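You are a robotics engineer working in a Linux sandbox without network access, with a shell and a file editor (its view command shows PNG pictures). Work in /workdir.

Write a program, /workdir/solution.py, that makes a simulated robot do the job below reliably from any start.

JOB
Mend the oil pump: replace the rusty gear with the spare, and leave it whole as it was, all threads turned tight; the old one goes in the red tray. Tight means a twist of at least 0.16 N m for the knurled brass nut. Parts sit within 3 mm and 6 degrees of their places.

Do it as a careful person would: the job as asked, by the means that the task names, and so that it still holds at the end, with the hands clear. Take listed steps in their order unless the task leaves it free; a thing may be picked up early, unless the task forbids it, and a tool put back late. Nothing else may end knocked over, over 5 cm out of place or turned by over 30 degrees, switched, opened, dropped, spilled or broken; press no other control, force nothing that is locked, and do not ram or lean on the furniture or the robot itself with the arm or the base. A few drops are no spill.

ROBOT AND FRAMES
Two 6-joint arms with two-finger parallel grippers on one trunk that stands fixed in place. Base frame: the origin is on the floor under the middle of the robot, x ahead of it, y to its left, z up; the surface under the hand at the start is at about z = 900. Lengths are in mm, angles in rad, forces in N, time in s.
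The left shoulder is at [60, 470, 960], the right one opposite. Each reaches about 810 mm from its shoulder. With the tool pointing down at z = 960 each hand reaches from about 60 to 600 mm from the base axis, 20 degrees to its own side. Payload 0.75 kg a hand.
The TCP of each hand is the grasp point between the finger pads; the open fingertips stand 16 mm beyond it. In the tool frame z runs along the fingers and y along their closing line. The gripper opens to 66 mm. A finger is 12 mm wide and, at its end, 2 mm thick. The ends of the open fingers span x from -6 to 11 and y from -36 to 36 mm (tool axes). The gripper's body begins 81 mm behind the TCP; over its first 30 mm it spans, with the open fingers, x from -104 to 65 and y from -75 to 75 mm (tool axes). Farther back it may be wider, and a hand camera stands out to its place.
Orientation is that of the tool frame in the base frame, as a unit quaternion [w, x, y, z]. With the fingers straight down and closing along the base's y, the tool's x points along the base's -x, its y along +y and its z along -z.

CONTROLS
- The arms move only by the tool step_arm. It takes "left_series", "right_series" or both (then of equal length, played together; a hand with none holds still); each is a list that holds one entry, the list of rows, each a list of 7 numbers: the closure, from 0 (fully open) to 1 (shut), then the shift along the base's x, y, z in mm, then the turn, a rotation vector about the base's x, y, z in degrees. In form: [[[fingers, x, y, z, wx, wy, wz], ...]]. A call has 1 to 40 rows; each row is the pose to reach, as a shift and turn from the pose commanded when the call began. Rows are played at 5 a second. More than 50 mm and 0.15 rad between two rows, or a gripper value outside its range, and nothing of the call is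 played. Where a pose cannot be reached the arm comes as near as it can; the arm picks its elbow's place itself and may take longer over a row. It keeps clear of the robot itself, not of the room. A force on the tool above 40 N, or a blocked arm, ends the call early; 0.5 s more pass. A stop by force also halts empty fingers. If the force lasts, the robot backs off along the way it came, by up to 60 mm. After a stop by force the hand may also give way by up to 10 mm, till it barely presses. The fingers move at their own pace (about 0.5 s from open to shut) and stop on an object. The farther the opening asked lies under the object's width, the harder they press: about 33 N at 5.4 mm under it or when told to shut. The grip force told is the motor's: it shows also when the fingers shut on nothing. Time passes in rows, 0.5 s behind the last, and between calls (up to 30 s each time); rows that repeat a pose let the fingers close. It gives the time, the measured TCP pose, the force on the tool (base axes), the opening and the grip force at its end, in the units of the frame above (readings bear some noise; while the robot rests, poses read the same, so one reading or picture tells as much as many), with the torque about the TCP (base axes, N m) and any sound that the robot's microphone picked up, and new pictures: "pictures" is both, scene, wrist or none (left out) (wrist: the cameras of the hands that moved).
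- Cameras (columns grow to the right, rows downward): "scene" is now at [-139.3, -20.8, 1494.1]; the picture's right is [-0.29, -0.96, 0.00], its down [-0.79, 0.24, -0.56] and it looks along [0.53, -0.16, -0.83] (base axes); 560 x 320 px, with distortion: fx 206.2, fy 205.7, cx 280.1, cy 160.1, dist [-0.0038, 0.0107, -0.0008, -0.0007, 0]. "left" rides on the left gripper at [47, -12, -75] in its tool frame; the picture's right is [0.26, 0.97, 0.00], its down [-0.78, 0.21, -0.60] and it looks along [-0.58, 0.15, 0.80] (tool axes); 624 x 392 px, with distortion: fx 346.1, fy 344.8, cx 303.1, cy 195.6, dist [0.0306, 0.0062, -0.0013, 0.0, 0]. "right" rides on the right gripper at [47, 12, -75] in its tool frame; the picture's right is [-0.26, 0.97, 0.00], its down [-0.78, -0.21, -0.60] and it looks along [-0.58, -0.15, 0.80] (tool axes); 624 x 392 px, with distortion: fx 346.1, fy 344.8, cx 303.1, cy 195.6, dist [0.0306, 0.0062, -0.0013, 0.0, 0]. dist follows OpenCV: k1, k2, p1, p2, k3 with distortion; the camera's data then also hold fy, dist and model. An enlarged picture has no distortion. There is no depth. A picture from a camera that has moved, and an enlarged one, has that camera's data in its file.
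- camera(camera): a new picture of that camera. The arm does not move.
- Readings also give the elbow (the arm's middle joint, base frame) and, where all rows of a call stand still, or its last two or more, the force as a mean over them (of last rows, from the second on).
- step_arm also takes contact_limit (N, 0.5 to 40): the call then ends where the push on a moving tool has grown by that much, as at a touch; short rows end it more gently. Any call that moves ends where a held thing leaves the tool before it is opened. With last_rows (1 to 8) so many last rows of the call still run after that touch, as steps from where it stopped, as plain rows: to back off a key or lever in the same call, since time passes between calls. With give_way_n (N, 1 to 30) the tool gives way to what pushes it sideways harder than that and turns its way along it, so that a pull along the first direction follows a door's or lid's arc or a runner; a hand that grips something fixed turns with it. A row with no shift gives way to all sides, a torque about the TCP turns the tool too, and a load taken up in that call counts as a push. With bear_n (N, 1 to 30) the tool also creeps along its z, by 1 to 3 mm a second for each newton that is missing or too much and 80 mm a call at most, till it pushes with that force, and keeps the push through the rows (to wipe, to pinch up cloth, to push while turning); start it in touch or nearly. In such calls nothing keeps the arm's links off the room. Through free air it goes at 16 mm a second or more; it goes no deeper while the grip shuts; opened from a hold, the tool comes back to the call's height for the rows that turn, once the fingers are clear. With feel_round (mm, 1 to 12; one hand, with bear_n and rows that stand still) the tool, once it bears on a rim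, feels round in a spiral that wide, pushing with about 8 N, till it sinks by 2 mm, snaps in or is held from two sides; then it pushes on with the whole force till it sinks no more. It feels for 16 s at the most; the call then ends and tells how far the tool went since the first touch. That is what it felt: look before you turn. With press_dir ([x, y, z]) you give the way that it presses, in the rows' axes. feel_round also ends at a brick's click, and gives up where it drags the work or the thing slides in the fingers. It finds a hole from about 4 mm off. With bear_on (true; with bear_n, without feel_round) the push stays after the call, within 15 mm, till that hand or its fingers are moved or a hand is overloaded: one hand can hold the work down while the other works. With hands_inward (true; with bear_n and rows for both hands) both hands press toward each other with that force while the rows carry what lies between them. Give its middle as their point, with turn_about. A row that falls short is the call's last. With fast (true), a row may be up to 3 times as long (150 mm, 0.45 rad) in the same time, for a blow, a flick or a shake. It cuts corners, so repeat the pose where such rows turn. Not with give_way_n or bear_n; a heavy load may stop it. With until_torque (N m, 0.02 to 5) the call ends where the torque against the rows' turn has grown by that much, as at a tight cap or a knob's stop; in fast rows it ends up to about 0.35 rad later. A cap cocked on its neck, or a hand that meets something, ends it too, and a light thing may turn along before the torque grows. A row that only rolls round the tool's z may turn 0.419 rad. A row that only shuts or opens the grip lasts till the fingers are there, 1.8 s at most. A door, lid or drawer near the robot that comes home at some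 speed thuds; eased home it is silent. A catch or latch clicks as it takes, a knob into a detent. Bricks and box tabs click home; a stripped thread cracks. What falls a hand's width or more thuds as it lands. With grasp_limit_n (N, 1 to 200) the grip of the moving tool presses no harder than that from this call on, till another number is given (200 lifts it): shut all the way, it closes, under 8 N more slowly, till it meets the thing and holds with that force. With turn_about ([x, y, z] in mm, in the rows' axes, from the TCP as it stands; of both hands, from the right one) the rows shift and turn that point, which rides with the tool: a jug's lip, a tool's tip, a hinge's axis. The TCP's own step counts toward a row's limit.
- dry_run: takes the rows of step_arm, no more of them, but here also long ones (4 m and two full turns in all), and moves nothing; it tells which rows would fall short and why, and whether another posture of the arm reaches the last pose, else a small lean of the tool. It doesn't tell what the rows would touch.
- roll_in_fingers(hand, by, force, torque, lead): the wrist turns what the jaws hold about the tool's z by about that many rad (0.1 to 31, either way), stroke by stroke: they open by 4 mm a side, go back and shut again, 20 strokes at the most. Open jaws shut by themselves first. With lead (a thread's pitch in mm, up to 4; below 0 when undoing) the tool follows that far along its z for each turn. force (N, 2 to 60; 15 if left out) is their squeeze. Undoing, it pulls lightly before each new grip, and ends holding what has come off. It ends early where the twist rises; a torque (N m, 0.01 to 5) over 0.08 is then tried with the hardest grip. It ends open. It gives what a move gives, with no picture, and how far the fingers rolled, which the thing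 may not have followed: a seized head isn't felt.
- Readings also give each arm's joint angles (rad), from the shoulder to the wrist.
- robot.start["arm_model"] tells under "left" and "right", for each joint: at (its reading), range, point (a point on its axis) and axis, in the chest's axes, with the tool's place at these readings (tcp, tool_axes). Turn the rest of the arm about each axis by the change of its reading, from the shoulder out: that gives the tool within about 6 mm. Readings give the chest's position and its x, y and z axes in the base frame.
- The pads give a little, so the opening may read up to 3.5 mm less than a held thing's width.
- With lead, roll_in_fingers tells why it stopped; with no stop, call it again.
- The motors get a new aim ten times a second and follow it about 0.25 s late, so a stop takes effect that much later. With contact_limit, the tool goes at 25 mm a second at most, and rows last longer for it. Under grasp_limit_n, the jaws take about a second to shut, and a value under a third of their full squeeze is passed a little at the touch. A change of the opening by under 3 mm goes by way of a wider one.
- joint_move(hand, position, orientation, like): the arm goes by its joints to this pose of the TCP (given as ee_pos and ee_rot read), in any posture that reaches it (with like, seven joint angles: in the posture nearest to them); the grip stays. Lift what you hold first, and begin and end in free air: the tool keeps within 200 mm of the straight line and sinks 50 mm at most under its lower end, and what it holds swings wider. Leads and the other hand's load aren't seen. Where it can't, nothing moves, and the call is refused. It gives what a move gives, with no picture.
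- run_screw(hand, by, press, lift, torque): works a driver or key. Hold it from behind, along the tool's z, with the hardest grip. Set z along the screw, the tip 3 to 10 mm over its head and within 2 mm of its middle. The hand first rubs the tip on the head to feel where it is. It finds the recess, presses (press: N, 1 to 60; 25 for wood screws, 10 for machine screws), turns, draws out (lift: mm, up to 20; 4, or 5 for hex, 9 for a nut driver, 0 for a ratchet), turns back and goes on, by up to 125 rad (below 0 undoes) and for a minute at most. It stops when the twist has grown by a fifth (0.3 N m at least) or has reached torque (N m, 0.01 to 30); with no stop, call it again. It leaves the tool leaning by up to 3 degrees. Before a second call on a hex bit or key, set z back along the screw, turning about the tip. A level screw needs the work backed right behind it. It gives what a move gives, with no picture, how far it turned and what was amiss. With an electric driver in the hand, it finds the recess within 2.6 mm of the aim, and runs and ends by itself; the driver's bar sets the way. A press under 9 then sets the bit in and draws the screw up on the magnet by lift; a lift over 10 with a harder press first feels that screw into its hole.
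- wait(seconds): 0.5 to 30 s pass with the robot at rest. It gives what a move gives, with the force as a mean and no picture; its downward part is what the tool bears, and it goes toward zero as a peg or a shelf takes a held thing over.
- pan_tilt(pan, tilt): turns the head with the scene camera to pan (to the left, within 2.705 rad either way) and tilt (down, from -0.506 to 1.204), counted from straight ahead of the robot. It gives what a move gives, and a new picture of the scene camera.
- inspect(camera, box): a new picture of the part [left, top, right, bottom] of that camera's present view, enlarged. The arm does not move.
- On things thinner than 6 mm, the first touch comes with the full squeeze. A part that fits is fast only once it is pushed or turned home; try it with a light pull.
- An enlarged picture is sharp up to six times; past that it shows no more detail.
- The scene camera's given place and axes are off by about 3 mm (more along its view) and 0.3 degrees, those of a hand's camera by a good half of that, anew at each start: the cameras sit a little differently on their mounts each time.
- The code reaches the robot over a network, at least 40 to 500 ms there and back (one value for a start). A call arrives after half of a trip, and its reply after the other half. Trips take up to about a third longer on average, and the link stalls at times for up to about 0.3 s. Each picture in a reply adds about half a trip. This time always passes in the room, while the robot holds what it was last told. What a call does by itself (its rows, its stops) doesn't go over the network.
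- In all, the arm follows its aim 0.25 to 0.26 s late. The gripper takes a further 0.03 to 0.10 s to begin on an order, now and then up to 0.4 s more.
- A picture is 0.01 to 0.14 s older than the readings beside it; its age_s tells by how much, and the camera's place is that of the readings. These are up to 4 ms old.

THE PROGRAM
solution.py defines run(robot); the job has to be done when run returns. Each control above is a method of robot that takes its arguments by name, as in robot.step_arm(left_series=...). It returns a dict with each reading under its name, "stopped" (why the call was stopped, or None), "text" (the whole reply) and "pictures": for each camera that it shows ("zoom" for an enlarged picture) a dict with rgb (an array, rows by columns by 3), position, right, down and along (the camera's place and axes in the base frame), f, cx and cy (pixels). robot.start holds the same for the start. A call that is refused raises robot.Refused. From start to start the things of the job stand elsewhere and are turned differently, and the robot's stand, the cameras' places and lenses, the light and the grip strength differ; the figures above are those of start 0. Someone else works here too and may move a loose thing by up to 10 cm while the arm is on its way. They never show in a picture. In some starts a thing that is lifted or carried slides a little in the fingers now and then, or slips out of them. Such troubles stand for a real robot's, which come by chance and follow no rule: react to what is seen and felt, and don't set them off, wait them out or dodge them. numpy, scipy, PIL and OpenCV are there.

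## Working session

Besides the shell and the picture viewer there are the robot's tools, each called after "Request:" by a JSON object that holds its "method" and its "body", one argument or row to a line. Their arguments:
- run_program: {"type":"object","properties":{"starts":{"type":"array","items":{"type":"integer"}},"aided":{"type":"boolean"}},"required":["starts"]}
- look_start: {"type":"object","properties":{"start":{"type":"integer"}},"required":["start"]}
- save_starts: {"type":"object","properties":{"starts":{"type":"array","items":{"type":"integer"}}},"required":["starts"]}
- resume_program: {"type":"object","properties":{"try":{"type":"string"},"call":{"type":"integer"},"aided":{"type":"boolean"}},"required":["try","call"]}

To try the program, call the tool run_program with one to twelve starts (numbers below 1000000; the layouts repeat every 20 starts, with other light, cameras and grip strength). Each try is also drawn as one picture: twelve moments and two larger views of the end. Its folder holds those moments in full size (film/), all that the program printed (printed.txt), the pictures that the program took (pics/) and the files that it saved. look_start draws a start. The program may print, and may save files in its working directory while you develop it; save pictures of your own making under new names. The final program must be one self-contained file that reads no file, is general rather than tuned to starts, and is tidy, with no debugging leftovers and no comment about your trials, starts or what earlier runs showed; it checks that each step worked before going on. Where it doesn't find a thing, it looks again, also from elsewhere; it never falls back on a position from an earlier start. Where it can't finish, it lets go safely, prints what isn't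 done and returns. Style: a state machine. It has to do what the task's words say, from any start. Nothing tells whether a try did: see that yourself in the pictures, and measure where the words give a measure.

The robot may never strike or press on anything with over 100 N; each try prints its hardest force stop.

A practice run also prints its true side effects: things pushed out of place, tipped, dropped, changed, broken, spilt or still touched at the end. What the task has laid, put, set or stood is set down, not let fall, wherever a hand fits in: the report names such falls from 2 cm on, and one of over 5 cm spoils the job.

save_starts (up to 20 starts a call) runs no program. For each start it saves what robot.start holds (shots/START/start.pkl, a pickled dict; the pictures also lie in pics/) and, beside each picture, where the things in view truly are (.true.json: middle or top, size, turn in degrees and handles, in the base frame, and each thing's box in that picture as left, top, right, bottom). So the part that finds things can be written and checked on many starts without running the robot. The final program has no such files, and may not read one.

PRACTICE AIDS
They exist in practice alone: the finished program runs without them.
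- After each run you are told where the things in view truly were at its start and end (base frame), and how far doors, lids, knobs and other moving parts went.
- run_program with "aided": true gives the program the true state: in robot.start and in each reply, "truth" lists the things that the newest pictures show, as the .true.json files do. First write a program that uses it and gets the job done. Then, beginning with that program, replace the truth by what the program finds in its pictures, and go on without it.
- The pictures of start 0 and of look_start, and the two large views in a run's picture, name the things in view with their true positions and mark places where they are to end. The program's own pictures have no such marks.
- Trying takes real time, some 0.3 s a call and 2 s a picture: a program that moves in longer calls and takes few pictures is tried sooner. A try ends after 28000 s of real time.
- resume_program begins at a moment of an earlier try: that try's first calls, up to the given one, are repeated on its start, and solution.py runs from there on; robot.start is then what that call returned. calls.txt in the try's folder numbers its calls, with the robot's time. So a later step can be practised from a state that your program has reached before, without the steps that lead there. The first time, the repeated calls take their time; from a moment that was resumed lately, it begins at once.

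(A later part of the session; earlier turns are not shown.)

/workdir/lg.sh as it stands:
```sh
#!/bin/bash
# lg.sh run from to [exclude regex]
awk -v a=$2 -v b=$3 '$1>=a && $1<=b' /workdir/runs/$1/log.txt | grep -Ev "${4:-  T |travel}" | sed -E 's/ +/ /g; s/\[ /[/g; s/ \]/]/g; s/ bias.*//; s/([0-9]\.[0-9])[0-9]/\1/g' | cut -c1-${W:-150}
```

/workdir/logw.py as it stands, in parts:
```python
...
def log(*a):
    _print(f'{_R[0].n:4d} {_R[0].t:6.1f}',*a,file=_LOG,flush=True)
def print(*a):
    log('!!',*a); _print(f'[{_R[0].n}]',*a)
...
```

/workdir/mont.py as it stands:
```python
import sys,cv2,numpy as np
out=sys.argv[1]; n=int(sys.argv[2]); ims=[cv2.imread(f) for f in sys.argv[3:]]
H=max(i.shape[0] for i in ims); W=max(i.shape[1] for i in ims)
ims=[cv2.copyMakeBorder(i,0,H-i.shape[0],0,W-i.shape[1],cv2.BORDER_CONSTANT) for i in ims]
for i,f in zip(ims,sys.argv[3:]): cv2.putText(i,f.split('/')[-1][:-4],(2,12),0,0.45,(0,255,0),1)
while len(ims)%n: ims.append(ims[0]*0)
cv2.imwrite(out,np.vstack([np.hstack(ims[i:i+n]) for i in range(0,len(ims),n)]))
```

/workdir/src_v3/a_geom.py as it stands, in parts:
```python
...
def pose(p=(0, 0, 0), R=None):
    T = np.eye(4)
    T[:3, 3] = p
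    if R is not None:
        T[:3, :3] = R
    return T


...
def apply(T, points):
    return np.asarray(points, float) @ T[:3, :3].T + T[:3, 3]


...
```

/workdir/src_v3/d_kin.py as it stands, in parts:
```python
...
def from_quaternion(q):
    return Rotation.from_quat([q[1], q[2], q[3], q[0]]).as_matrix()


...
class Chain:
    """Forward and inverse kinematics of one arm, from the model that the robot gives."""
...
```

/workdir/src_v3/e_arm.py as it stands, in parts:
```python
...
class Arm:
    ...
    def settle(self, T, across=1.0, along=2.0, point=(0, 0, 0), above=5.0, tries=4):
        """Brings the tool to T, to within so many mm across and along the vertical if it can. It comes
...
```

View /workdir/v/a.png

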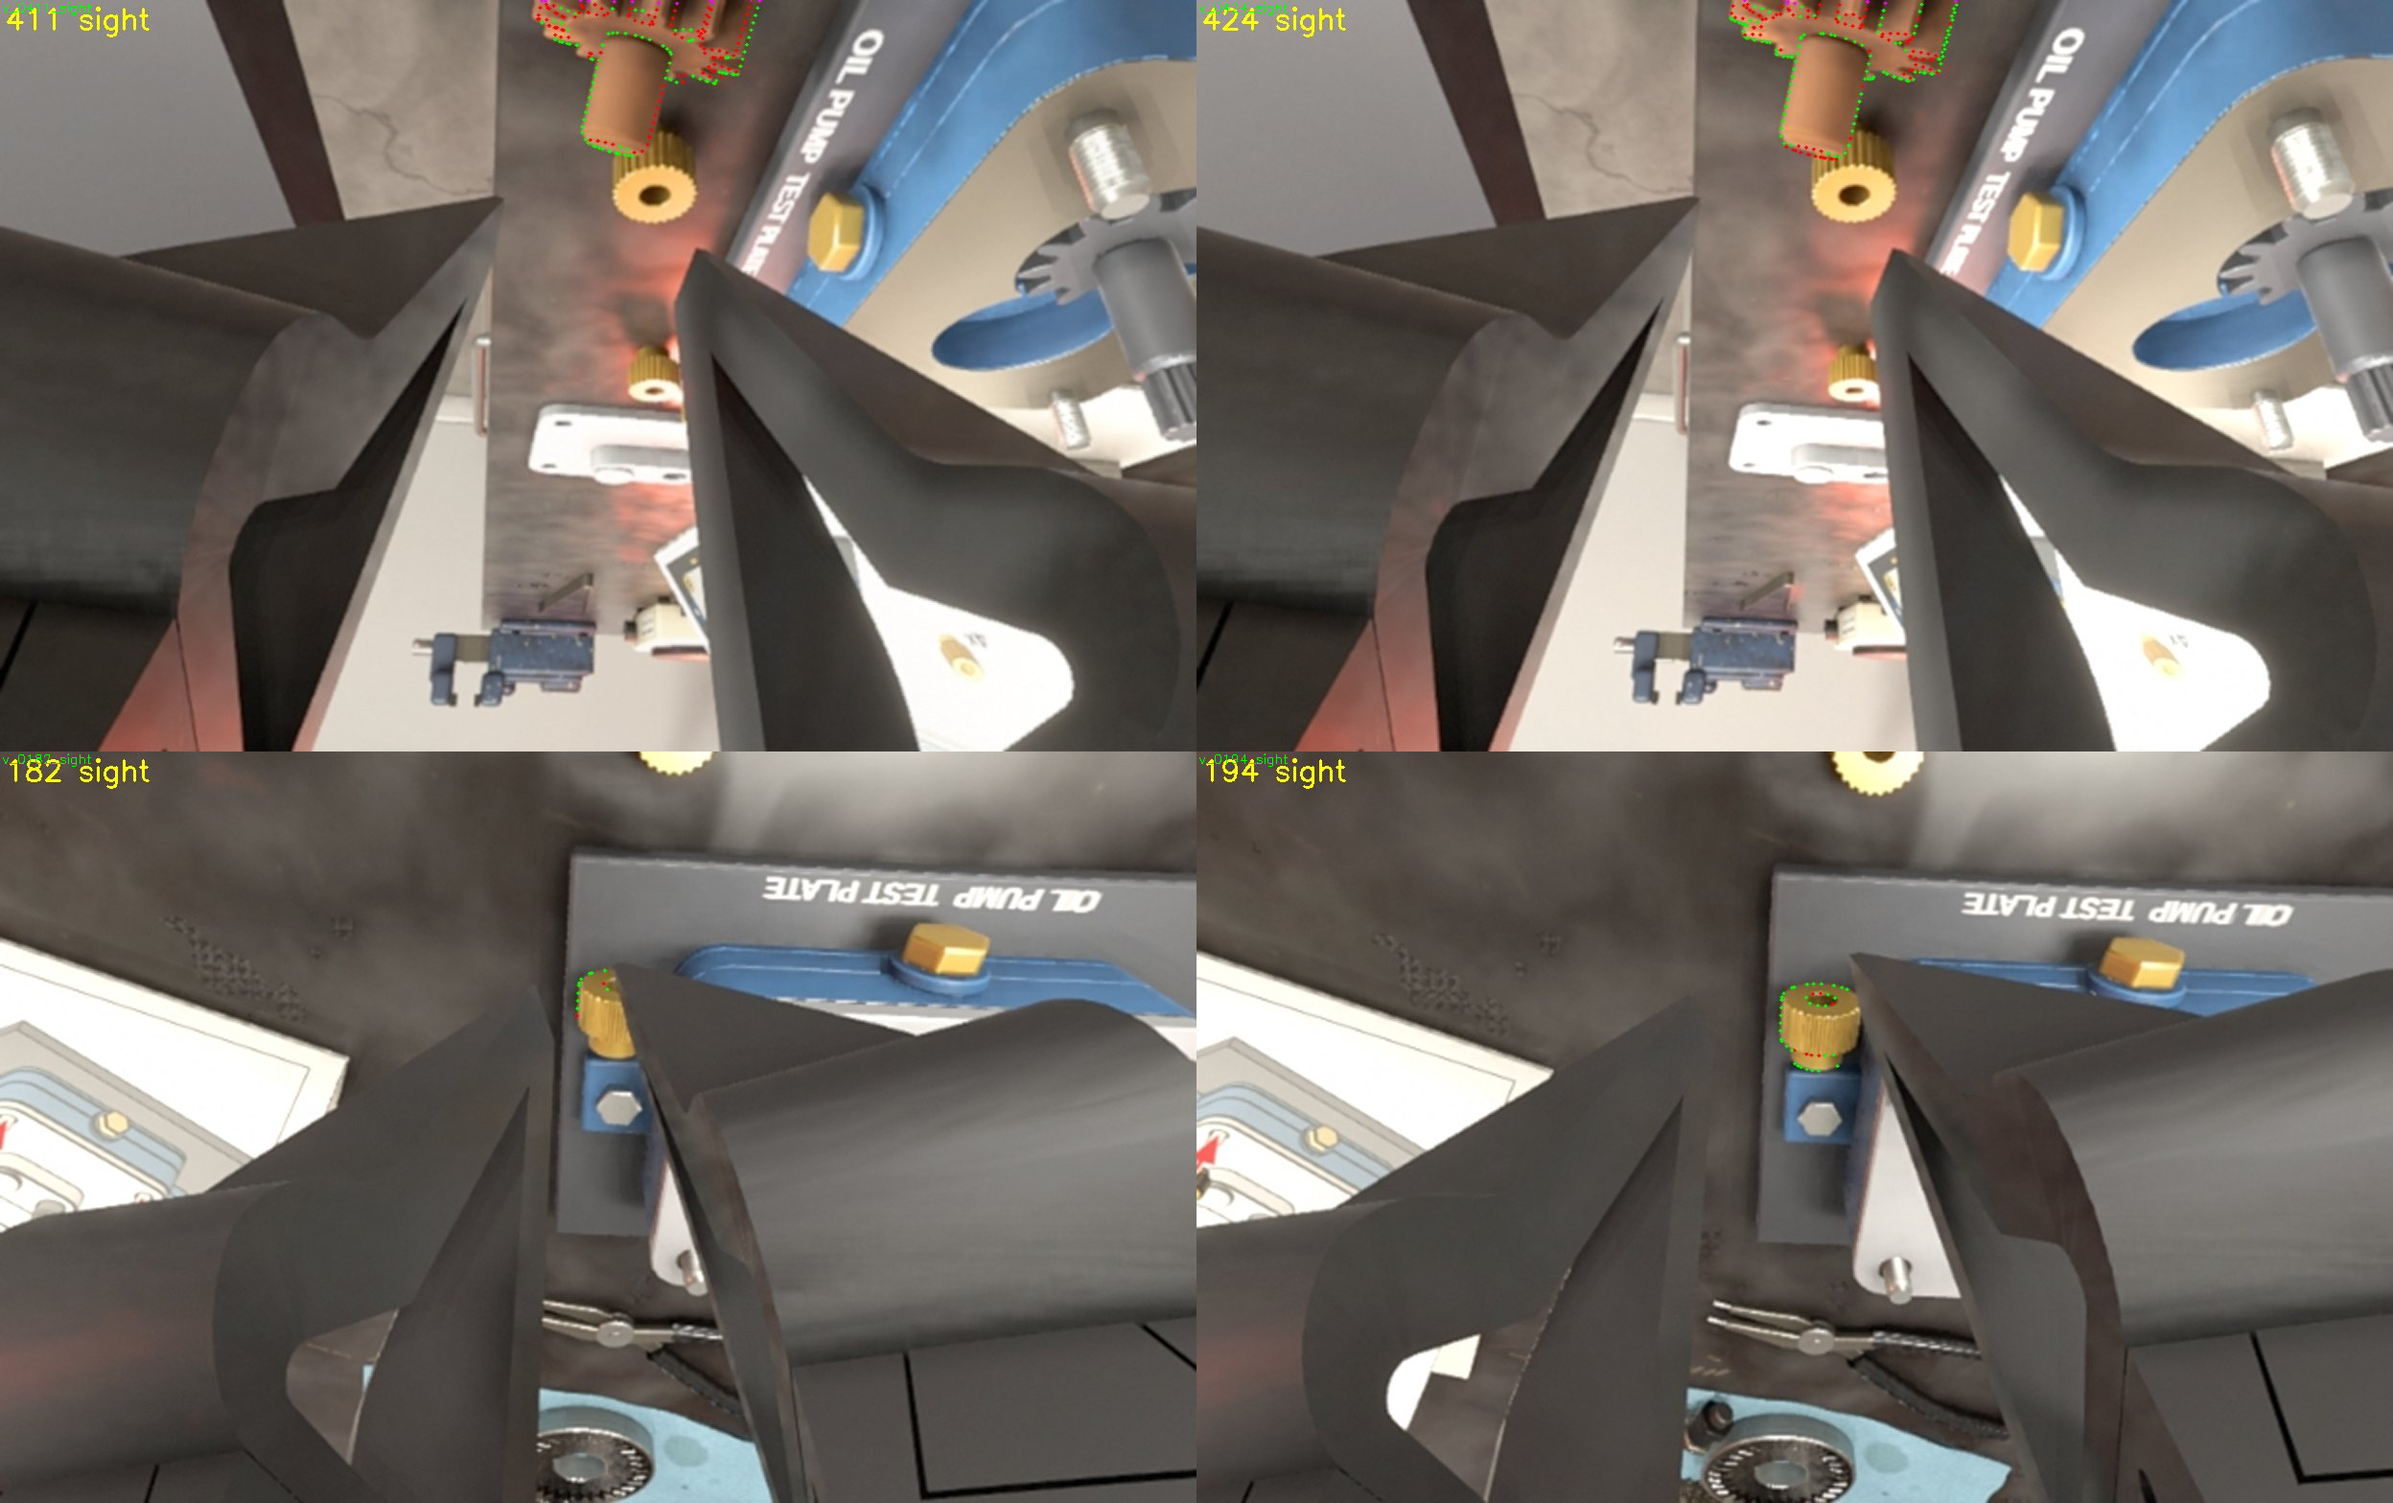

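```bash
cd /workdir && sed -i 's/^cv2.imwrite(out,\(.*\))$/m=\1; k=min(1,1300\/m.shape[1]); cv2.imwrite(out,cv2.resize(m,None,fx=k,fy=k,interpolation=cv2.INTER_AREA))/' mont.py && W=150 ./lg.sh 016_start7 648 668 "settle\|  T \|travel" | grep -v " T \|probe\|settle"; echo; W=150 ./lg.sh 016_start9 373 392 | grep -v "probe"; echo;  W=150 ./lg.sh 016_start11 675 731 | grep -v "probe\|settle\|took"; python mont.py v/a.png 3 runs/016_start7/v_065[0-9]_gauge.jpg $(ls runs/016_start7/v_06[67]*sight* | head -1) $(ls runs/016_start9/v_03[89]*sight* | head -2) $(ls runs/016_start11/v_07[12]*sight* | head -2)
```

```text
 648 1494.3 !! TEST RELEASE cover [429.3 -194.0 1008.]
 649 1495.7 !! FIT_COVER: test release
 650 1497.2 !! the cover slipped out of the fingers
 652 1501.1 == FIND cover cpu 100
 652 1501.1 right travel to [429. -123. 1036.] room 21 of 1
 654 1503.5 anchor 223 0.6 s1 saw [0.4 0.1 0.7 0.0 0.1 -0.1] took [0.2 0.0 0.6 0.0 -0.0 -0.0]
 654 1503.5 gauge cover 69 0.4 [-0.1 0.5 -3.0 0.5 0.3 -0.3]
 654 1503.5 cover at [-0.8 1. 0. -0. 0. -0.3]
 654 1503.5 == FIT_NUT nut 1 cpu 100
 654 1503.5 right sweep lean 0 range 5.7
 655 1507.9 right travel to [380. -201. 965.] room 20 of 1
 657 1510.2 sight nut 1 6 0.1 [10.3 -18.3 0.1 -0.1 -0.0 0.7]
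 657 1510.2 identify nut 1 at [380. -201. 909.]: 7 0.0 [394.0 -203.5 908.8] 178
 657 1510.2 identify nut 1 at [435. -280. 909.]: 34 0.5 [432.0 -275.2 908.1] 88
 657 1510.2 identify nut 1 at [472. -175. 909.]: 10 0.8 [451.5 -186.0 918.7] 0
 657 1510.2 !! FIT_NUT: the right hand finds no grasp on the nut 1
 660 1517.6 == FIT_NUT nut 1 cpu 102
 660 1517.6 right sweep lean 0 range 5.7
 661 1520.1 right travel to [433. -272. 964.] room 20 of 1
 663 1522.6 sight nut 1 49 0.6 [-3.2 0.0 8.1 0.9 -2.9 1.0]
 663 1522.6 s3 took [-0.2 -0.1 -0.7 -0.0 0.0 -0.] thing [-2.9 0.8 3.2 2. 0.8 1.4]
 663 1522.6 right picks nut 1 lean 0 ROUGH roll 0.2 effort 8
 666 1528.0 sight nut 1 59 0.7 [-0.6 -0.4 2.6 2.3 -1.0 -0.3]
 666 1528.0 s2 took [-0.3 -0.1 -0.6 -0.0 0.0 0.] thing [-0.5 -0.2 0.0 -4.7 -5.3 0.0]

 373 673.3 !! TEST RELEASE cover [453.1 -144.2 1002.8]
 374 674.7 !! LIFT_COVER: test release
 375 675.7 !! the cover slipped out of the fingers
 377 677.6 == FIND cover cpu 23
 379 679.9 anchor 178 0.5 s0 saw [0.4 -0.1 0.5 0.1 -0.0 0.1] took [0.3 -0.0 0.4 0.0 -0.0 0.0]
 379 679.9 gauge cover 71 0.6 [0.2 0.5 -3.1 0.3 0.3 -0.2]
 379 679.9 cover at [-0.1 1. 0. 0. 0. -0.2]
 379 679.9 == LIFT_COVER cover cpu 24
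 382 684.8 anchor 122 0.4 s15 saw [-0.3 -0.5 3.1 -0.1 0.6 -0.3] took [-1.0 -0.4 2.1 0.0 0.1 -0.1]
 382 684.8 right picks cover lean 0 roll 0.9 effort 13
 385 687.7 anchor 109 0.3 s72 saw [-0.0 -0.2 2.2 1.6 -0.0 -0.6] took [0.0 0.9 2.2 0.7 0.0 -0.6]
 386 691.2 settle [2. -0.1 4.] [0.3 -0.1 0.0]
 387 693.9 settle [-0.6 -0.3 -0.1] [-0.0 0.2 -0.2]
 389 696.8 !! LIFT_COVER: the fingers shut to 6 mm on the cover
 392 701.0 == LIFT_COVER cover cpu 26

 675 1313.8 !! TEST RELEASE nut 1 [359.9 -149.2 981.1]
 676 1315.9 !! FIT_NUT: test release
 677 1317.2 !! the nut 1 slipped out of the fingers
 680 1321.6 == FIND nut 1 cpu 48
 683 1326.7 identify nut 1 at [372. -188. 909.]: 37 0.7 [368.2 -188.9 910.6] 178
 683 1326.7 == FIT_NUT nut 1 cpu 48
 683 1326.7 right sweep lean 0 range 5.7
 686 1340.5 sight nut 1 69 0.7 [0.6 -1.6 0.7 1.0 1.6 0.0]
 686 1340.5 right picks nut 1 lean 180 roll 0.0 effort 37
 689 1343.9 sight nut 1 78 0.7 [-0.4 -0.4 0.6 0.1 -0.5 -1.3]
 694 1354.5 watch nut 1 63 0.7 slid 64 0.7 [-0.5 -0.3 0.3 0.0 -0.1 -0.2]
 695 1356.8 park nut 1 at [350. -180. 918.] tilts (np.float64(180.0), np.float64(190.0))
 697 1363.1 watch nut 1 62 0.6 slid 66 0.7 [-0.0 0.0 0.0 0. -0.0 -0.0]
 699 1364.7 watch nut 1 61 0.7 slid 65 0.7 [-0.0 0. 0.0 -0. -0.0 -0.0]
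 711 1377.8 sight nut 1 66 0.7 [0.0 0.5 0.1 -0.2 0.2 0.5]
 714 1389.1 sight nut 1 59 0.6 [1.8 -0.7 4.3 0.9 0.7 3.7]
 718 1404.3 sight nut 1 68 0.7 [0.0 -1.6 -1.1 -1.6 -1.2 -0.2]
 721 1408.7 sight nut 1 65 0.7 [0.6 1.6 -0.2 -1.2 0.5 -2.0]
 725 1421.6 sight nut 1 58 0.6 [-0.1 -0.9 2.5 3.3 1.7 0.2]
 729 1435.4 sight nut 1 66 0.7 [1.0 -0.5 -0.7 -2.1 -1.1 -1.8]
 729 1435.4 !! FIT_NUT: the nut 1 does not stay in one placels: cannot access 'runs/016_start9/v_03[89]*sight*': No such file or directory
```

View /workdir/v/a.png

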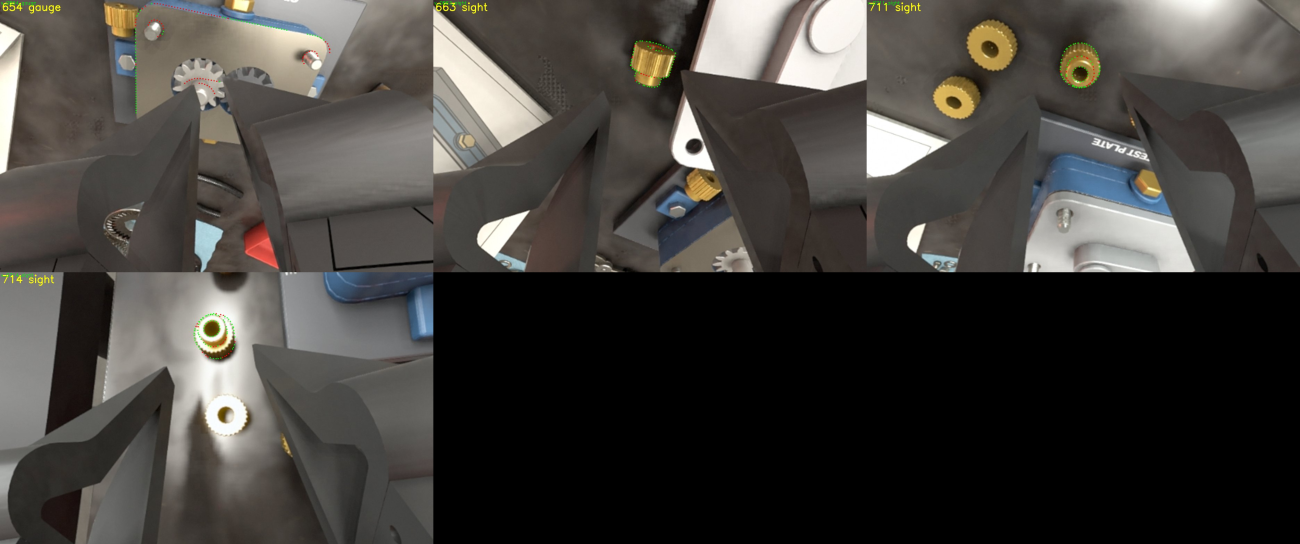

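```bash
cd /workdir && W=130 ./lg.sh 016_start13 592 730 "settle\|  T \|travel" | grep -v " T \|probe\|settle\|travel\|took" | awk '!/wriggle/ || /wriggle 5/' ; grep " T " runs/016_start13/log.txt | awk '$1>555 && $1<740' | sed 's/cover.*//' | awk '{print $1,$4,$5}' | uniq -f1 | tr '\n' ';'; echo; W=130 ./lg.sh 016_start13 768 783 | grep -v "settle"; W=130 ./lg.sh 016_start11 1086 1097 "settle\|travel" | cut -c1-20,100-300 | grep -v "^ *$" | head -0; grep -v "settle\|travel" runs/016_start11/log.txt | awk '$1>=1086 && $1<=1103' | sed -E 's/splined.*cover[^ ]*//; s/ +/ /g' | cut -c1-170
```

```text
 593 1241.1 watch spare 30 0.1 slid 83 0.2 [-1.1 -2.4 -5.6 4.6 -35.9 1.4]
 608 1258.6 sight spare 59 0.2 [0.4 0.3 -2.1 -3.4 -18.7 13.5]
 608 1258.6 identify spare at [381. -401. 918.]: 154 0.6 [380.0 -401.9 921.0] 39
 611 1269.1 sight spare 153 0.7 [-1.0 -0.8 0.4 1.2 -0.1 0.1]
 611 1269.1 right picks spare lean 0 roll 0.1 effort 42
 614 1272.5 sight spare 158 0.7 [0.6 0.4 -0.1 -0.1 0.2 0.2]
 619 1283.3 watch spare 105 0.6 slid 104 0.6 [-0.2 -0.5 0.5 0.6 -0.6 0.1]
 622 1292.0 watch spare 86 0.5 slid 90 0.5 [0. -0.0 0.0 0.0 -0.0 0.0]
 622 1292.0 line_up [1.3 1.1 -2.6 0.7 -0.5 -0.2]
 627 1304.5 watch spare 85 0.5 slid 86 0.5 [-0.0 -0. 0.0 -0.0 -0.0 0.0]
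 627 1304.5 line_up [-0.2 0.4 -0.8 -0.0 -0.2 -0.1]
 631 1309.8 insert rests at 18.3
 637 1330.8 wriggle 5 [2.6 2.6 19.4] [-11. -12.5 -6.1]
 637 1330.8 !! FIT_GEAR: the spare catches 19 mm over its seat
 640 1335.4 == FIT_GEAR spare cpu 101
 642 1338.0 watch spare 15 0.1 slid 77 0.4 [-2.1 0.1 0.3 0.1 -3.2 -8.6]
 642 1338.0 line_up [0.5 -0.1 -2.8 -2.3 0.2 -8.6]
 647 1350.7 watch spare 75 0.4 slid 76 0.4 [-0.0 -0.0 -0.0 0.0 -0.0 -0.0]
 647 1350.7 line_up [0.7 0.2 1.4 0.1 -0.3 -0.1]
 652 1363.4 watch spare 80 0.5 slid 79 0.5 [0.0 -0.0 0. 0.0 0.0 -0.1]
 652 1363.4 line_up [0.2 0.1 -0.9 -0.0 -0.0 -0.3]
 657 1369.8 insert rests at 17.0
 663 1390.9 wriggle 5 [1.7 2.3 18.7] [-11. -12.5 -4.2]
 663 1390.9 !! FIT_GEAR: the spare catches 19 mm over its seat
 666 1395.6 == FIT_GEAR spare cpu 103
 668 1398.2 watch spare 28 0.1 slid 79 0.5 [-2.8 -0.0 -0.0 0.7 -3.8 -6.6]
 668 1398.2 line_up [-0.1 -1.6 -5.4 -3.0 1.4 -6.7]
 673 1410.8 watch spare 79 0.5 slid 80 0.5 [-0.0 0.0 -0.0 -0.0 0.0 0.0]
 673 1410.8 line_up [-0.2 -1.4 -2.7 -0.3 0.3 0.0]
 678 1423.4 watch spare 83 0.5 slid 85 0.5 [-0.0 0.0 0.0 -0.0 0.0 -0.0]
 678 1423.4 line_up [-0.6 0.7 -4.8 -0.0 0.2 0.1]
 687 1441.7 insert rests at 16.5
 693 1462.8 wriggle 5 [-0.0 0.7 16.6] [-15.1 -19.1 -5.2]
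 693 1462.8 !! FIT_GEAR: the spare catches 17 mm over its seat
 696 1467.7 == FIT_GEAR spare cpu 105
 698 1473.0 watch spare 91 0.6 slid 99 0.6 [-0.2 -0.0 0.0 0.0 -0.0 -0.3]
 698 1473.0 line_up [-0.0 1.7 -3.6 0.5 -0.0 -0.5]
 701 1479.9 watch spare 94 0.6 slid 99 0.6 [-0.0 0.0 0.0 -0.0 0.0 -0.1]
 701 1479.9 line_up [0.0 -0.1 -0.3 -0.0 0.1 -0.1]
 712 1492.4 insert rests at 1.4
 716 1496.5 gauge spare 162 0.8 [0.0 -0.0 0.5 0.0 0.0 15.3]
 716 1496.5 == FIT_COVER cover cpu 108
 719 1503.3 sight cover 172 0.7 [-0.1 0.1 0.4 0.2 0.2 -0.0]
 719 1503.3 right picks cover lean 6 roll -0.5 effort 20
 722 1506.7 sight cover 190 0.7 [0.3 0.0 0.5 0.1 0.3 -0.0]
 726 1514.6 watch cover 173 0.7 slid 173 0.7 [0.7 -0.5 0.2 -0.1 0.2 0.1]
 729 1524.3 watch cover 154 0.6 slid 155 0.6 [0.0 -0.0 0.0 0.0 -0.1 0.1]
 729 1524.3 line_up [1.8 1.2 -11.6 -0.1 0.1 0.1]
556 splined:365,-17,952,y-88,t0 spare:493,-27,924,y-179,t1;571 splined:365,-17,952,y-88,t0 spare:453,-68,921,y162,t90;588 splined:365,-17,952,y-88,t0 spare:450,-73,921,y147,t93;591 splined:365,-17,952,y-88,t0 spare:376,-405,971,y161,t53;608 splined:365,-17,952,y-88,t0 spare:379,-402,922,y163,t40;619 splined:365,-17,952,y-88,t0 spare:380,-402,922,y163,t40;622 splined:365,-17,952,y-88,t0 spare:365,-53,964,y-132,t2;627 splined:365,-17,952,y-88,t0 spare:367,-52,963,y-132,t1;642 splined:365,-16,952,y-98,t0 spare:366,-53,965,y-124,t1;647 splined:365,-16,952,y-98,t0 spare:366,-52,960,y-133,t1;652 splined:365,-16,952,y-98,t0 spare:366,-52,963,y-132,t1;668 splined:365,-16,952,y-96,t0 spare:366,-52,967,y-126,t3;673 splined:365,-16,952,y-96,t0 spare:366,-51,965,y-133,t0;678 splined:365,-16,952,y-96,t0 spare:366,-53,967,y-133,t0;698 splined:365,-16,952,y-87,t0 spare:366,-54,966,y108,t1;701 splined:365,-16,952,y-87,t0 spare:366,-52,962,y107,t1;716 splined:365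,-16,952,y-87,t0 spare:366,-53,941,y107,t0;734 splined:365,-17,952,y-87,t0 spare:366,-53,941,y107,t0;
 770 1587.9 sight nut 1 73 0.8 [-0.1 0.2 0.4 0.1 0.5 -2.4]
 770 1587.9 s0 took [-0.1 -0.0 -0.2 -0.0 0.0 0.0] thing [-0.0 0.1 -0.0 0. 0.0 -2.8]
 774 1595.7 watch nut 1 49 0.7 slid 49 0.7 [0.5 0.4 0.2 -0.0 0.4 0.2]
 777 1602.3 watch nut 1 46 0.7 slid 46 0.7 [-0.0 0.0 0.0 -0.0 -0.0 0.0]
 779 1604.0 watch nut 1 44 0.7 slid 45 0.7 [-0.0 -0.0 0.0 -0.0 -0.0 0.0]
 781 1606.8 probe 937.0 gone 3.0 lag 3.6 push 3.0 [1.0 1.2]
 782 1607.9 probe 937.3 gone -0.3 lag 6.4 push 2.3 [0.6 0.3]
 782 1607.9 !! FIT_NUT: the nut 1 met nothing to rest on where it should
1088 2253.6 screw rise 5.88 twist 0.05 rolled 1.9 [ 0.82 -0.06 3.69] [-10.8 -13.7 -3.2] 20.8
1090 2257.1 regrip [ 0.74 1.19 -3.54] rise 5.9
1096 2271.2 !! FIT_NUT: the fingers shut to 0 mm on the nut 4
1099 2276.4 == TIGHTEN nut 2 cpu 97
1099 2276.4 right sweep lean 0 range 3.61
1102 2280.9 T nut:347,-178,909,y170,t180 nut:470,-36,968,y71,t0 nut:415,-149,962,y-114,t0 nut:486,-138,962,y-30,t0 rusty:573,170,928,y-57,t0
1102 2280.9 anchor 220 0.62 s10 saw [ 1.67 -1.14 0.34 -0.01 0.14 0.58] took [ 1.01 -1.19 0.37 0. -0.11 0.26]
1102 2280.9 gauge nut 2 56 0.85 [ 0.27 0.19 -0.09 0.07 0.11 -1.7 ]
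```

```bash
cd /workdir && W=130 ./lg.sh 016_start11 1066 1097 "  T \|travel" | grep -v " T " | tail -16; W=130 ./lg.sh 016_start13 771 800 "  T " | grep -v "watch"; python st4.py 016 | grep -E "^runs|FIT_GEAR|FIT_COVER" | cut -c1-130
```

```text
1075 2224.4 screw rise 6.4 twist -0.0 rolled 1.0 [0.7 -0.0 1.1] [-10. -13.3 -3.9] 20.0
1077 2228.0 regrip [0.8 0.1 -8.7] rise 6.4
1078 2230.9 settle [1.3 -0.1 -1.2] [0.0 -0.0 -0.0]
1080 2234.3 screw rise 6.1 twist 0.0 rolled 0.4 [0.7 -0.0 -0.9] [-8.7 -11.5 -3.4] 20.1
1082 2238.7 regrip [0.8 -0.5 -8.1] rise 6.1
1083 2241.5 settle [-0.0 -1.2 -8.0] [-0.3 0.3 0.2]
1084 2244.3 settle [0.9 1.4 4.2] [0.0 -0.0 -0.1]
1085 2247.2 settle [-0.3 -0.6 -5.8] [-0.5 0.3 -0.2]
1086 2250.0 settle [-0.6 0.0 3.8] [0.1 -0.2 0.2]
1088 2253.6 screw rise 5.8 twist 0.0 rolled 1.9 [0.8 -0.0 3.6] [-10.8 -13.7 -3.2] 20.8
1090 2257.1 regrip [0.7 1.1 -3.5] rise 5.9
1091 2259.9 settle [0.7 0.3 -2.1] [-0.2 0.3 0.2]
1092 2262.8 settle [-0.7 -0.6 7.1] [0.4 -0.4 -0.0]
1093 2265.9 settle [1.1 1.5 2.6] [0.2 -0.3 -0.1]
1094 2268.8 settle [-0.8 -0.8 -12.9] [-0.7 0.8 -0.]
1096 2271.2 !! FIT_NUT: the fingers shut to 0 mm on the nut 4
 771 1591.6 settle [-0.9 1.1 -2.8] [0.0 0.1 -0.0]
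 772 1594.5 settle [0.5 -0.2 -1.4] [-0.2 0.2 0.1]
 775 1598.0 right travel to [329. 89. 947.] room 18 of 4
 781 1606.8 probe 937.0 gone 3.0 lag 3.6 push 3.0 [1.0 1.2]
 782 1607.9 probe 937.3 gone -0.3 lag 6.4 push 2.3 [0.6 0.3]
 782 1607.9 !! FIT_NUT: the nut 1 met nothing to rest on where it should
 785 1612.6 == FIT_NUT nut 1 cpu 114
 785 1612.6 right travel to [260. -470. 1140.] room 19 of 2
 786 1618.6 left sweep lean 0 range 5.7
 786 1618.6 relay nut 1 right -> left at [330. 90. 900.] tilts (0,)
 786 1618.6 right travel to [329. 89. 947.] room 18 of 3
 792 1629.6 probe 933.9 gone 1.1 lag 0.5 push 2.5 [1.4 0.3]
 793 1630.6 probe 929.0 gone 4.8 lag -1.9 push 1.7 [1.9 1.0]
 794 1631.7 probe 927.1 gone 1.9 lag -1.3 push 1.7 [1.9 0.9]
 795 1632.8 probe 924.4 gone 2.7 lag -1.6 push 1.8 [1.9 1.0]
 796 1633.8 probe 923.6 gone 0.9 lag 0.0 push 4.1 [1.6 0.7]
 797 1635.0 probe 924.4 gone -0.8 lag 3.3 push -3.0 [2.0 1.1]
 798 1636.2 probe 924.3 gone 0.1 lag 5.7 push 3.0 [1.7 0.3]
 799 1637.3 probe 923.5 gone 0.8 lag 7.3 push 7.2 [1.2 -0.3]
runs/016_start11/log.txt
  FIT_GEAR spare      45c  set11 saw1.2 rpick0e3 rest2.0
  FIT_COVER cover     46c  set7 saw0.4 rpick6e22 rest0.8
runs/016_start12/log.txt
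  FIT_GEAR spare      39c  set10 saw0.9 rpick24e55 rest0.9
  FIT_COVER cover     45c  set6 saw1.4 rpick0e7 rest-1.1
runs/016_start13/log.txt
  FIT_GEAR spare      19c  set2 saw1.0 rpick24e57
  FIT_GEAR spare       8c  set0 saw0.5
  FIT_GEAR spare      63c  set8 saw0.4 rpick0e41 rpick0e42 rest18.3 w w w w w w
  FIT_GEAR spare      26c  set8 saw0.7 rest17.0 w w w w w w
  FIT_GEAR spare      30c  set12 saw1.1 rest16.5 w w w w w w
  FIT_GEAR spare      20c  set2 saw0.9 rest1.4
  FIT_COVER cover     47c  set8 saw0.8 rpick6e20 rest0.9
runs/016_start14/log.txt
  FIT_GEAR spare      46c  set16 saw1.9 rpick8e24 rest1.3
  FIT_COVER cover     43c  set5 saw0.3 rpick0e10 rest0.0
runs/016_start18/log.txt
  FIT_GEAR spare      10c  set0 saw0.9 relay
  FIT_GEAR spare      70c  set13 saw1.3 relay lpick0e43 rpick0e4 rest0.7
  FIT_COVER cover     45c  set6 saw0.7 rpick6e23 rest0.6
runs/016_start19/log.txt
  FIT_GEAR spare      38c  set7 saw0.8 rpick0e43 rest0.1
  FIT_COVER cover     44c  set5 saw0.5 rpick0e6 rest-0.1
runs/016_start2/log.txt
  FIT_GEAR spare      64c  set6 saw1.2 relay lpick0e3 rpick0e2 rest0.8
  FIT_COVER cover     46c  set6 saw0.8 rpick0e6 rest0.1
runs/016_start7/log.txt
  FIT_GEAR spare      66c  set8 saw1.4 relay lpick8e18 rpick8e21 rest1.1
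  FIT_COVER cover     15c  set1 rpick6e24
runs/016_start8/log.txt
  FIT_GEAR spare      33c  set4 saw1.7 rpick16e40 rest0.5
  FIT_COVER cover     47c  set7 saw1.5 rpick0e4 rest-0.4
runs/016_start9/log.txt
```

```bash
cd /workdir && cat > st5.py <<'E'
from dev import *
import re
num=lambda s:[float(x) for x in re.findall(r'-?\d+\.?\d*',s)]
rows=[]
for d in sorted(glob.glob(f'runs/{sys.argv[1]}_*')):
    L=pickle.load(open(d+'/log.pkl','rb')); ch={s:Chain(L[0][2],s) for s in ('left','right')}; seqs=[]; last=-9
    for l in open(d+'/log.txt'):
        if ' settle' in l:
            c=int(l.split()[0]); n,k,r=L[c]; side='left' if 'left_series' in k else 'right'
            T=pose(r[side+'_ee_pos'],from_quaternion(r[side+'_ee_rot'])); st=math.dist(apply(T,-Z*200),ch[side].shoulder)
            m=num(l.split('settle')[1])[:3]
            if c!=last+1: seqs.append((st,[],c))
            seqs[-1][1].append(m); last=c
    o=d[-7:]
    for lo,hi in ((0,500),(500,550),(550,620)):
        S=[np.array(s) for st,s,c in seqs if lo<=st<hi]
        if S: o+=f' | n{len(S):3d} z0 {np.mean([s[0,2] for s in S]):4.1f}±{np.std([s[0,2] for s in S]):3.1f} tries {np.mean([len(s) for s in S]):.1f} bad {sum(abs(s[-1,2])>2.5 for s in S):2d} max {max(abs(s[-1,2]) for s in S):4.1f}'
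    print(o); rows+=[(d,*s) for s in seqs]
pickle.dump(rows,open('/tmp/settle.pkl','wb'))
E
python st5.py '01[56]'; python - <<'E'
import pickle,numpy as np
R=pickle.load(open('/tmp/settle.pkl','rb'))
for d,st,s,c in R:
    if len(s)==4 and abs(s[-1][2])>3.4: print(d[-10:],c,round(st),[round(m[2]) for m in s],end=' ; ')
E
```

```text
_start0 | n  6 z0 -0.9±0.7 tries 2.5 bad  0 max  1.3 | n 12 z0 -0.1±1.3 tries 1.4 bad  0 max  1.8 | n 62 z0  1.3±2.9 tries 2.5 bad 10 max  5.2
_start1 | n  7 z0 -0.9±0.9 tries 2.7 bad  0 max  1.2 | n 12 z0  0.3±1.9 tries 2.0 bad  0 max  1.9 | n123 z0  0.7±2.3 tries 1.8 bad  6 max  6.0
_start3 | n 21 z0 -0.4±1.7 tries 2.1 bad  0 max  1.5 | n 10 z0  1.1±1.9 tries 2.0 bad  0 max  1.5 | n  9 z0  1.0±1.9 tries 2.1 bad  0 max  1.9
_start4 | n 15 z0 -0.8±0.8 tries 1.5 bad  0 max  1.4 | n 13 z0 -0.1±2.1 tries 1.8 bad  0 max  2.0 | n 11 z0  1.5±2.4 tries 1.6 bad  0 max  1.8
_start5 | n  7 z0 -1.5±0.6 tries 1.4 bad  0 max  1.9 | n 57 z0 -0.0±2.3 tries 1.6 bad  1 max  3.0
_start6 | n 10 z0 -1.6±1.5 tries 1.9 bad  0 max  1.8 | n 10 z0 -0.6±1.5 tries 1.8 bad  0 max  1.1 | n 86 z0  0.3±2.2 tries 1.7 bad  1 max  3.5
start11 | n  6 z0 -1.1±0.8 tries 2.3 bad  0 max  1.3 | n  7 z0 -0.1±2.6 tries 1.9 bad  0 max  1.7 | n 83 z0 -0.0±3.6 tries 2.7 bad 18 max 13.0
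start12 | n 12 z0  0.4±1.5 tries 2.4 bad  0 max  1.4 | n 16 z0  0.5±1.7 tries 1.9 bad  0 max  2.0 | n  8 z0  0.3±1.5 tries 2.0 bad  0 max  1.8
start13 | n 10 z0 -2.4±1.2 tries 2.0 bad  0 max  1.5 | n  9 z0 -0.7±1.8 tries 1.3 bad  0 max  1.9 | n 96 z0  0.4±2.6 tries 2.0 bad  3 max  5.7
start14 | n 23 z0 -0.8±1.3 tries 2.3 bad  0 max  1.9 | n 10 z0  0.1±2.4 tries 1.9 bad  0 max  2.0 | n  2 z0 -1.8±1.6 tries 3.0 bad  0 max  1.9
start18 | n  6 z0 -0.3±0.8 tries 2.7 bad  0 max  1.3 | n 14 z0  0.2±1.7 tries 2.0 bad  0 max  2.0 | n 54 z0  0.8±4.2 tries 2.8 bad 11 max  7.0
start19 | n  6 z0 -0.7±0.8 tries 1.8 bad  0 max  1.4 | n  9 z0 -0.5±1.3 tries 1.3 bad  0 max  1.9 | n 56 z0  1.5±2.4 tries 1.9 bad  7 max  7.1
_start2 | n 14 z0 -0.9±1.1 tries 1.6 bad  0 max  1.7 | n 14 z0  0.0±2.4 tries 1.9 bad  0 max  1.6 | n 50 z0  0.2±2.3 tries 1.8 bad  2 max  5.1
_start7 | n  3 z0  0.0±0.1 tries 1.3 bad  0 max  1.1 | n  7 z0 -0.2±1.0 tries 1.1 bad  0 max  1.6 | n 45 z0  1.0±2.7 tries 2.0 bad  4 max  5.6
_start8 | n 20 z0 -0.7±1.3 tries 1.9 bad  0 max  1.9 | n 14 z0  0.2±2.4 tries 1.7 bad  0 max  1.6 | n  6 z0  0.6±3.6 tries 1.8 bad  0 max  1.7
_start9 | n  3 z0  0.1±1.2 tries 1.0 bad  0 max  1.6 | n 37 z0  1.0±2.6 tries 1.9 bad  1 max  2.6
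015_start0 331 588 [-4, 4, 4, -4] ; 015_start0 702 573 [4, 4, 3, 4] ; 015_start0 712 575 [4, -1, 2, 4] ; 015_start0 734 573 [0, 6, 2, 4] ; 015_start0 747 572 [3, 3, 1, 5] ; 015_start0 876 592 [7, 4, 3, 5] ; 015_start0 910 588 [11, -2, 6, 5] ; 015_start1 1044 597 [2, 3, 3, 4] ; 015_start1 1049 596 [3, 3, 3, 4] ; 015_start1 1204 588 [-1, 2, 3, 4] ; 015_start1 1220 587 [4, 4, 4, 6] ; 015_start6 682 593 [3, 5, -4, 3] ; 16_start11 45 584 [5, -3, 4, -4] ; 16_start11 53 585 [3, 0, -2, -4] ; 16_start11 102 581 [2, -4, 6, -5] ; 16_start11 279 584 [2, -6, -5, 4] ; 16_start11 291 586 [-6, 6, 4, 4] ; 16_start11 306 585 [0, 7, -6, 5] ; 16_start11 367 583 [5, -3, -1, 5] ; 16_start11 591 576 [4, 6, -3, 7] ; 16_start11 864 582 [-2, 5, 3, -4] ; 16_start11 1019 591 [5, 3, -1, -7] ; 16_start11 1083 595 [-8, 4, -6, 4] ; 16_start11 1091 591 [-2, 7, 3, -13] ; 16_start11 1169 583 [4, -1, -8, 7] ; 16_start11 1177 585 [2, 2, -9, 5] ; 16_start11 1232 584 [-6, -6, 7, -8] ; 16_start13 266 584 [2, 3, 3, -6] ; 16_start13 674 595 [4, -3, 1, -5] ; 16_start13 1236 585 [-2, 2, 5, -6] ; 16_start18 22 582 [2, 0, -3, 3] ; 16_start18 34 582 [3, -3, 1, -5] ; 16_start18 329 584 [-6, 3, 4, -7] ; 16_start18 363 584 [5, -2, -5, 4] ; 16_start18 569 574 [3, -2, 2, -7] ; 16_start18 652 587 [1, 6, 1, 4] ; 16_start18 746 586 [-1, 4, 1, -6] ; 16_start18 925 595 [7, -5, -5, 4] ; 16_start18 960 590 [-7, 2, -4, 5] ; 16_start18 989 589 [2, -10, 0, 6] ; 16_start19 765 589 [4, 5, 5, 4] ; 16_start19 770 589 [4, 4, 4, 4] ; 16_start19 775 590 [4, 4, 4, 4] ; 16_start19 833 589 [3, 4, 4, 7] ; 16_start19 861 587 [5, 7, 4, 5] ; 016_start2 832 593 [4, 4, -1, 5] ; 016_start7 348 577 [4, -4, 4, -6] ; 016_start7 494 569 [3, 2, 1, -6] ; 016_start7 616 554 [5, 7, 1, -4] ; 
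```

```bash
cd /workdir && for a in "11 1083 1094" "18 925 928" "19 765 773" "11 1232 1235"; do set -- $a; awk -v a=$2 -v b=$3 '$1>=a && $1<=b && /settle/' runs/016_start$1/log.txt | sed -E 's/ +/ /g; s/\] \[[^]]*\] bias/] b/; s/([0-9]\.[0-9])[0-9]/\1/g' | cut -d' ' -f2,5-; done; python - <<'E'
from dev import *
L=pickle.load(open('runs/016_start11/log.pkl','rb'))
for c in range(1082,1095):
    n,k,r=L[c]; print(c,r['right_joint angles'],r['right_wrist_force'],r['t'])
E
```

```text
2241.5 -1.2 -8.0] b [ 0.4 -5.7 -12.3 2.9 9.5 -0.5]
2244.3 1.4 4.2] b [-0.8 -7.4 6.4 4.2 -1.2 -7.1 ]
2247.2 -0.6 -5.8] b [ -0.2 1.0 -17.7 3.2 12.9 -1.3]
2250.0 0.0 3.8] b [ 0.2 3.2 -11.1 1.0 10.4 0.5]
2259.9 0.7 0.3 -2.1] b [ 0.6 -0.4 -11.7 1.0 11.7 -1.6]
2262.8 -0.6 7.1] b [ 0.0 7.7 -23.1 1.9 19.1 -2.5]
2265.9 1.5 2.6] b [ 0.1 -2.6 -17.4 1.6 16.9 -2.0]
2268.8 -0.8 -0.8 -12.9] b [ 0.7 0.7 -28.4 1.2 19.7 0.6]
925 [-0.5 0.5 6.9] b [0. 0. 0. 0. 0. 0.]
926 [ 0.7 -1.3 -4.8] b [ 0.2 -8.3 2.7 1.3 -2.2 -0.9]
927 [-0.1 -1.4 -4.9] b [-1.6 -2.6 1.1 2.3 0.3 -1.1]
928 [-1.0 0.3 3.8] b [ -2.4 -10.4 25.5 1.8 -14.3 -1.3]
765 [0.4 0.7 4.3] b [0. 0. 0. 0. 0. 0.]
766 [2.2 1.5 4.5] b [ -0.4 8.0 -23.4 1.9 16.1 -0.1]
767 [0.1 1.1 5.4] b [ -0.8 14.2 -30. 2.2 24.5 0.5]
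768 [2.5 1.0 4.3 ] b [ -0.4 17.0 -30. 3.3 30. 1.3 ]
770 [2.6 1.8 3.9] b [ -0.2 15.7 -30. 0.3 27.4 2.8]
771 [2.9 3.1 3.6] b [ -0.4 21.1 -30. 0.1 30. 4.1]
772 [1.6 1.3 4.0] b [ -0.5 25.4 -30. 1.5 29.6 5.1]
773 [2.6 2.4 3.7] b [ -0.6 24.3 -30. 1.6 28.1 4.1]
2547.0 1.0 -0.9 -5.7] b [ 1.2 -1.4 -17.8 1.4 14.3 0.5]
2549.8 0.3 -6.3] b [ -0.4 2.9 -15.2 2.3 12.5 -4.3]
2552.7 2.6 -0.4 6.5] b [ 1.6 -0.7 3.8 2.2 0.7 -6.1]
2555.5 0.4 -7.5] b [ -0.4 3.6 -16.9 1.5 14.5 -3.0]
1082 [0.745, 0.794, 0.0, 0.609, 0.209, 1.506, -0.824] [-12.7, -11.5, -5.0] 2238.7
1083 [0.745, 0.81, 0.0, 0.578, 0.211, 1.525, -0.817] [10.4, 10.0, 3.4] 2241.5
1084 [0.742, 0.794, 0.0, 0.648, 0.215, 1.485, -0.836] [-2.9, -3.1, -4.0] 2244.3
1085 [0.742, 0.801, 0.0, 0.602, 0.216, 1.508, -0.829] [8.3, 8.7, 2.7] 2247.2
1086 [0.742, 0.813, 0.0, 0.611, 0.213, 1.504, -0.824] [8.7, 6.6, 1.5] 2250.0
1087 [0.745, 0.813, 0.0, 0.611, 0.215, 1.508, -0.824] [3.7, 3.0, -0.2] 2251.2
1088 [0.881, 0.761, 0.0, 0.705, -0.199, 1.428, 0.639] [-10.8, -13.7, -3.2] 2253.6
1089 [0.883, 0.766, 0.0, 0.695, -0.206, 1.431, 0.644] [2.3, 1.8, 0.9] 2254.8
1090 [0.742, 0.789, 0.0, 0.632, 0.213, 1.496, -0.827] [-11.8, -10.4, -4.1] 2257.1
1091 [0.745, 0.794, 0.0, 0.627, 0.209, 1.496, -0.824] [3.3, 2.7, 0.5] 2259.9
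1092 [0.744, 0.824, 0.0, 0.604, 0.213, 1.508, -0.829] [16.7, 15.8, 2.8] 2262.8
1093 [0.742, 0.799, 0.0, 0.632, 0.215, 1.499, -0.833] [1.3, 0.0, -3.3] 2265.9
1094 [0.744, 0.806, 0.0, 0.569, 0.211, 1.529, -0.822] [-1.5, -1.4, 1.1] 2268.8
```

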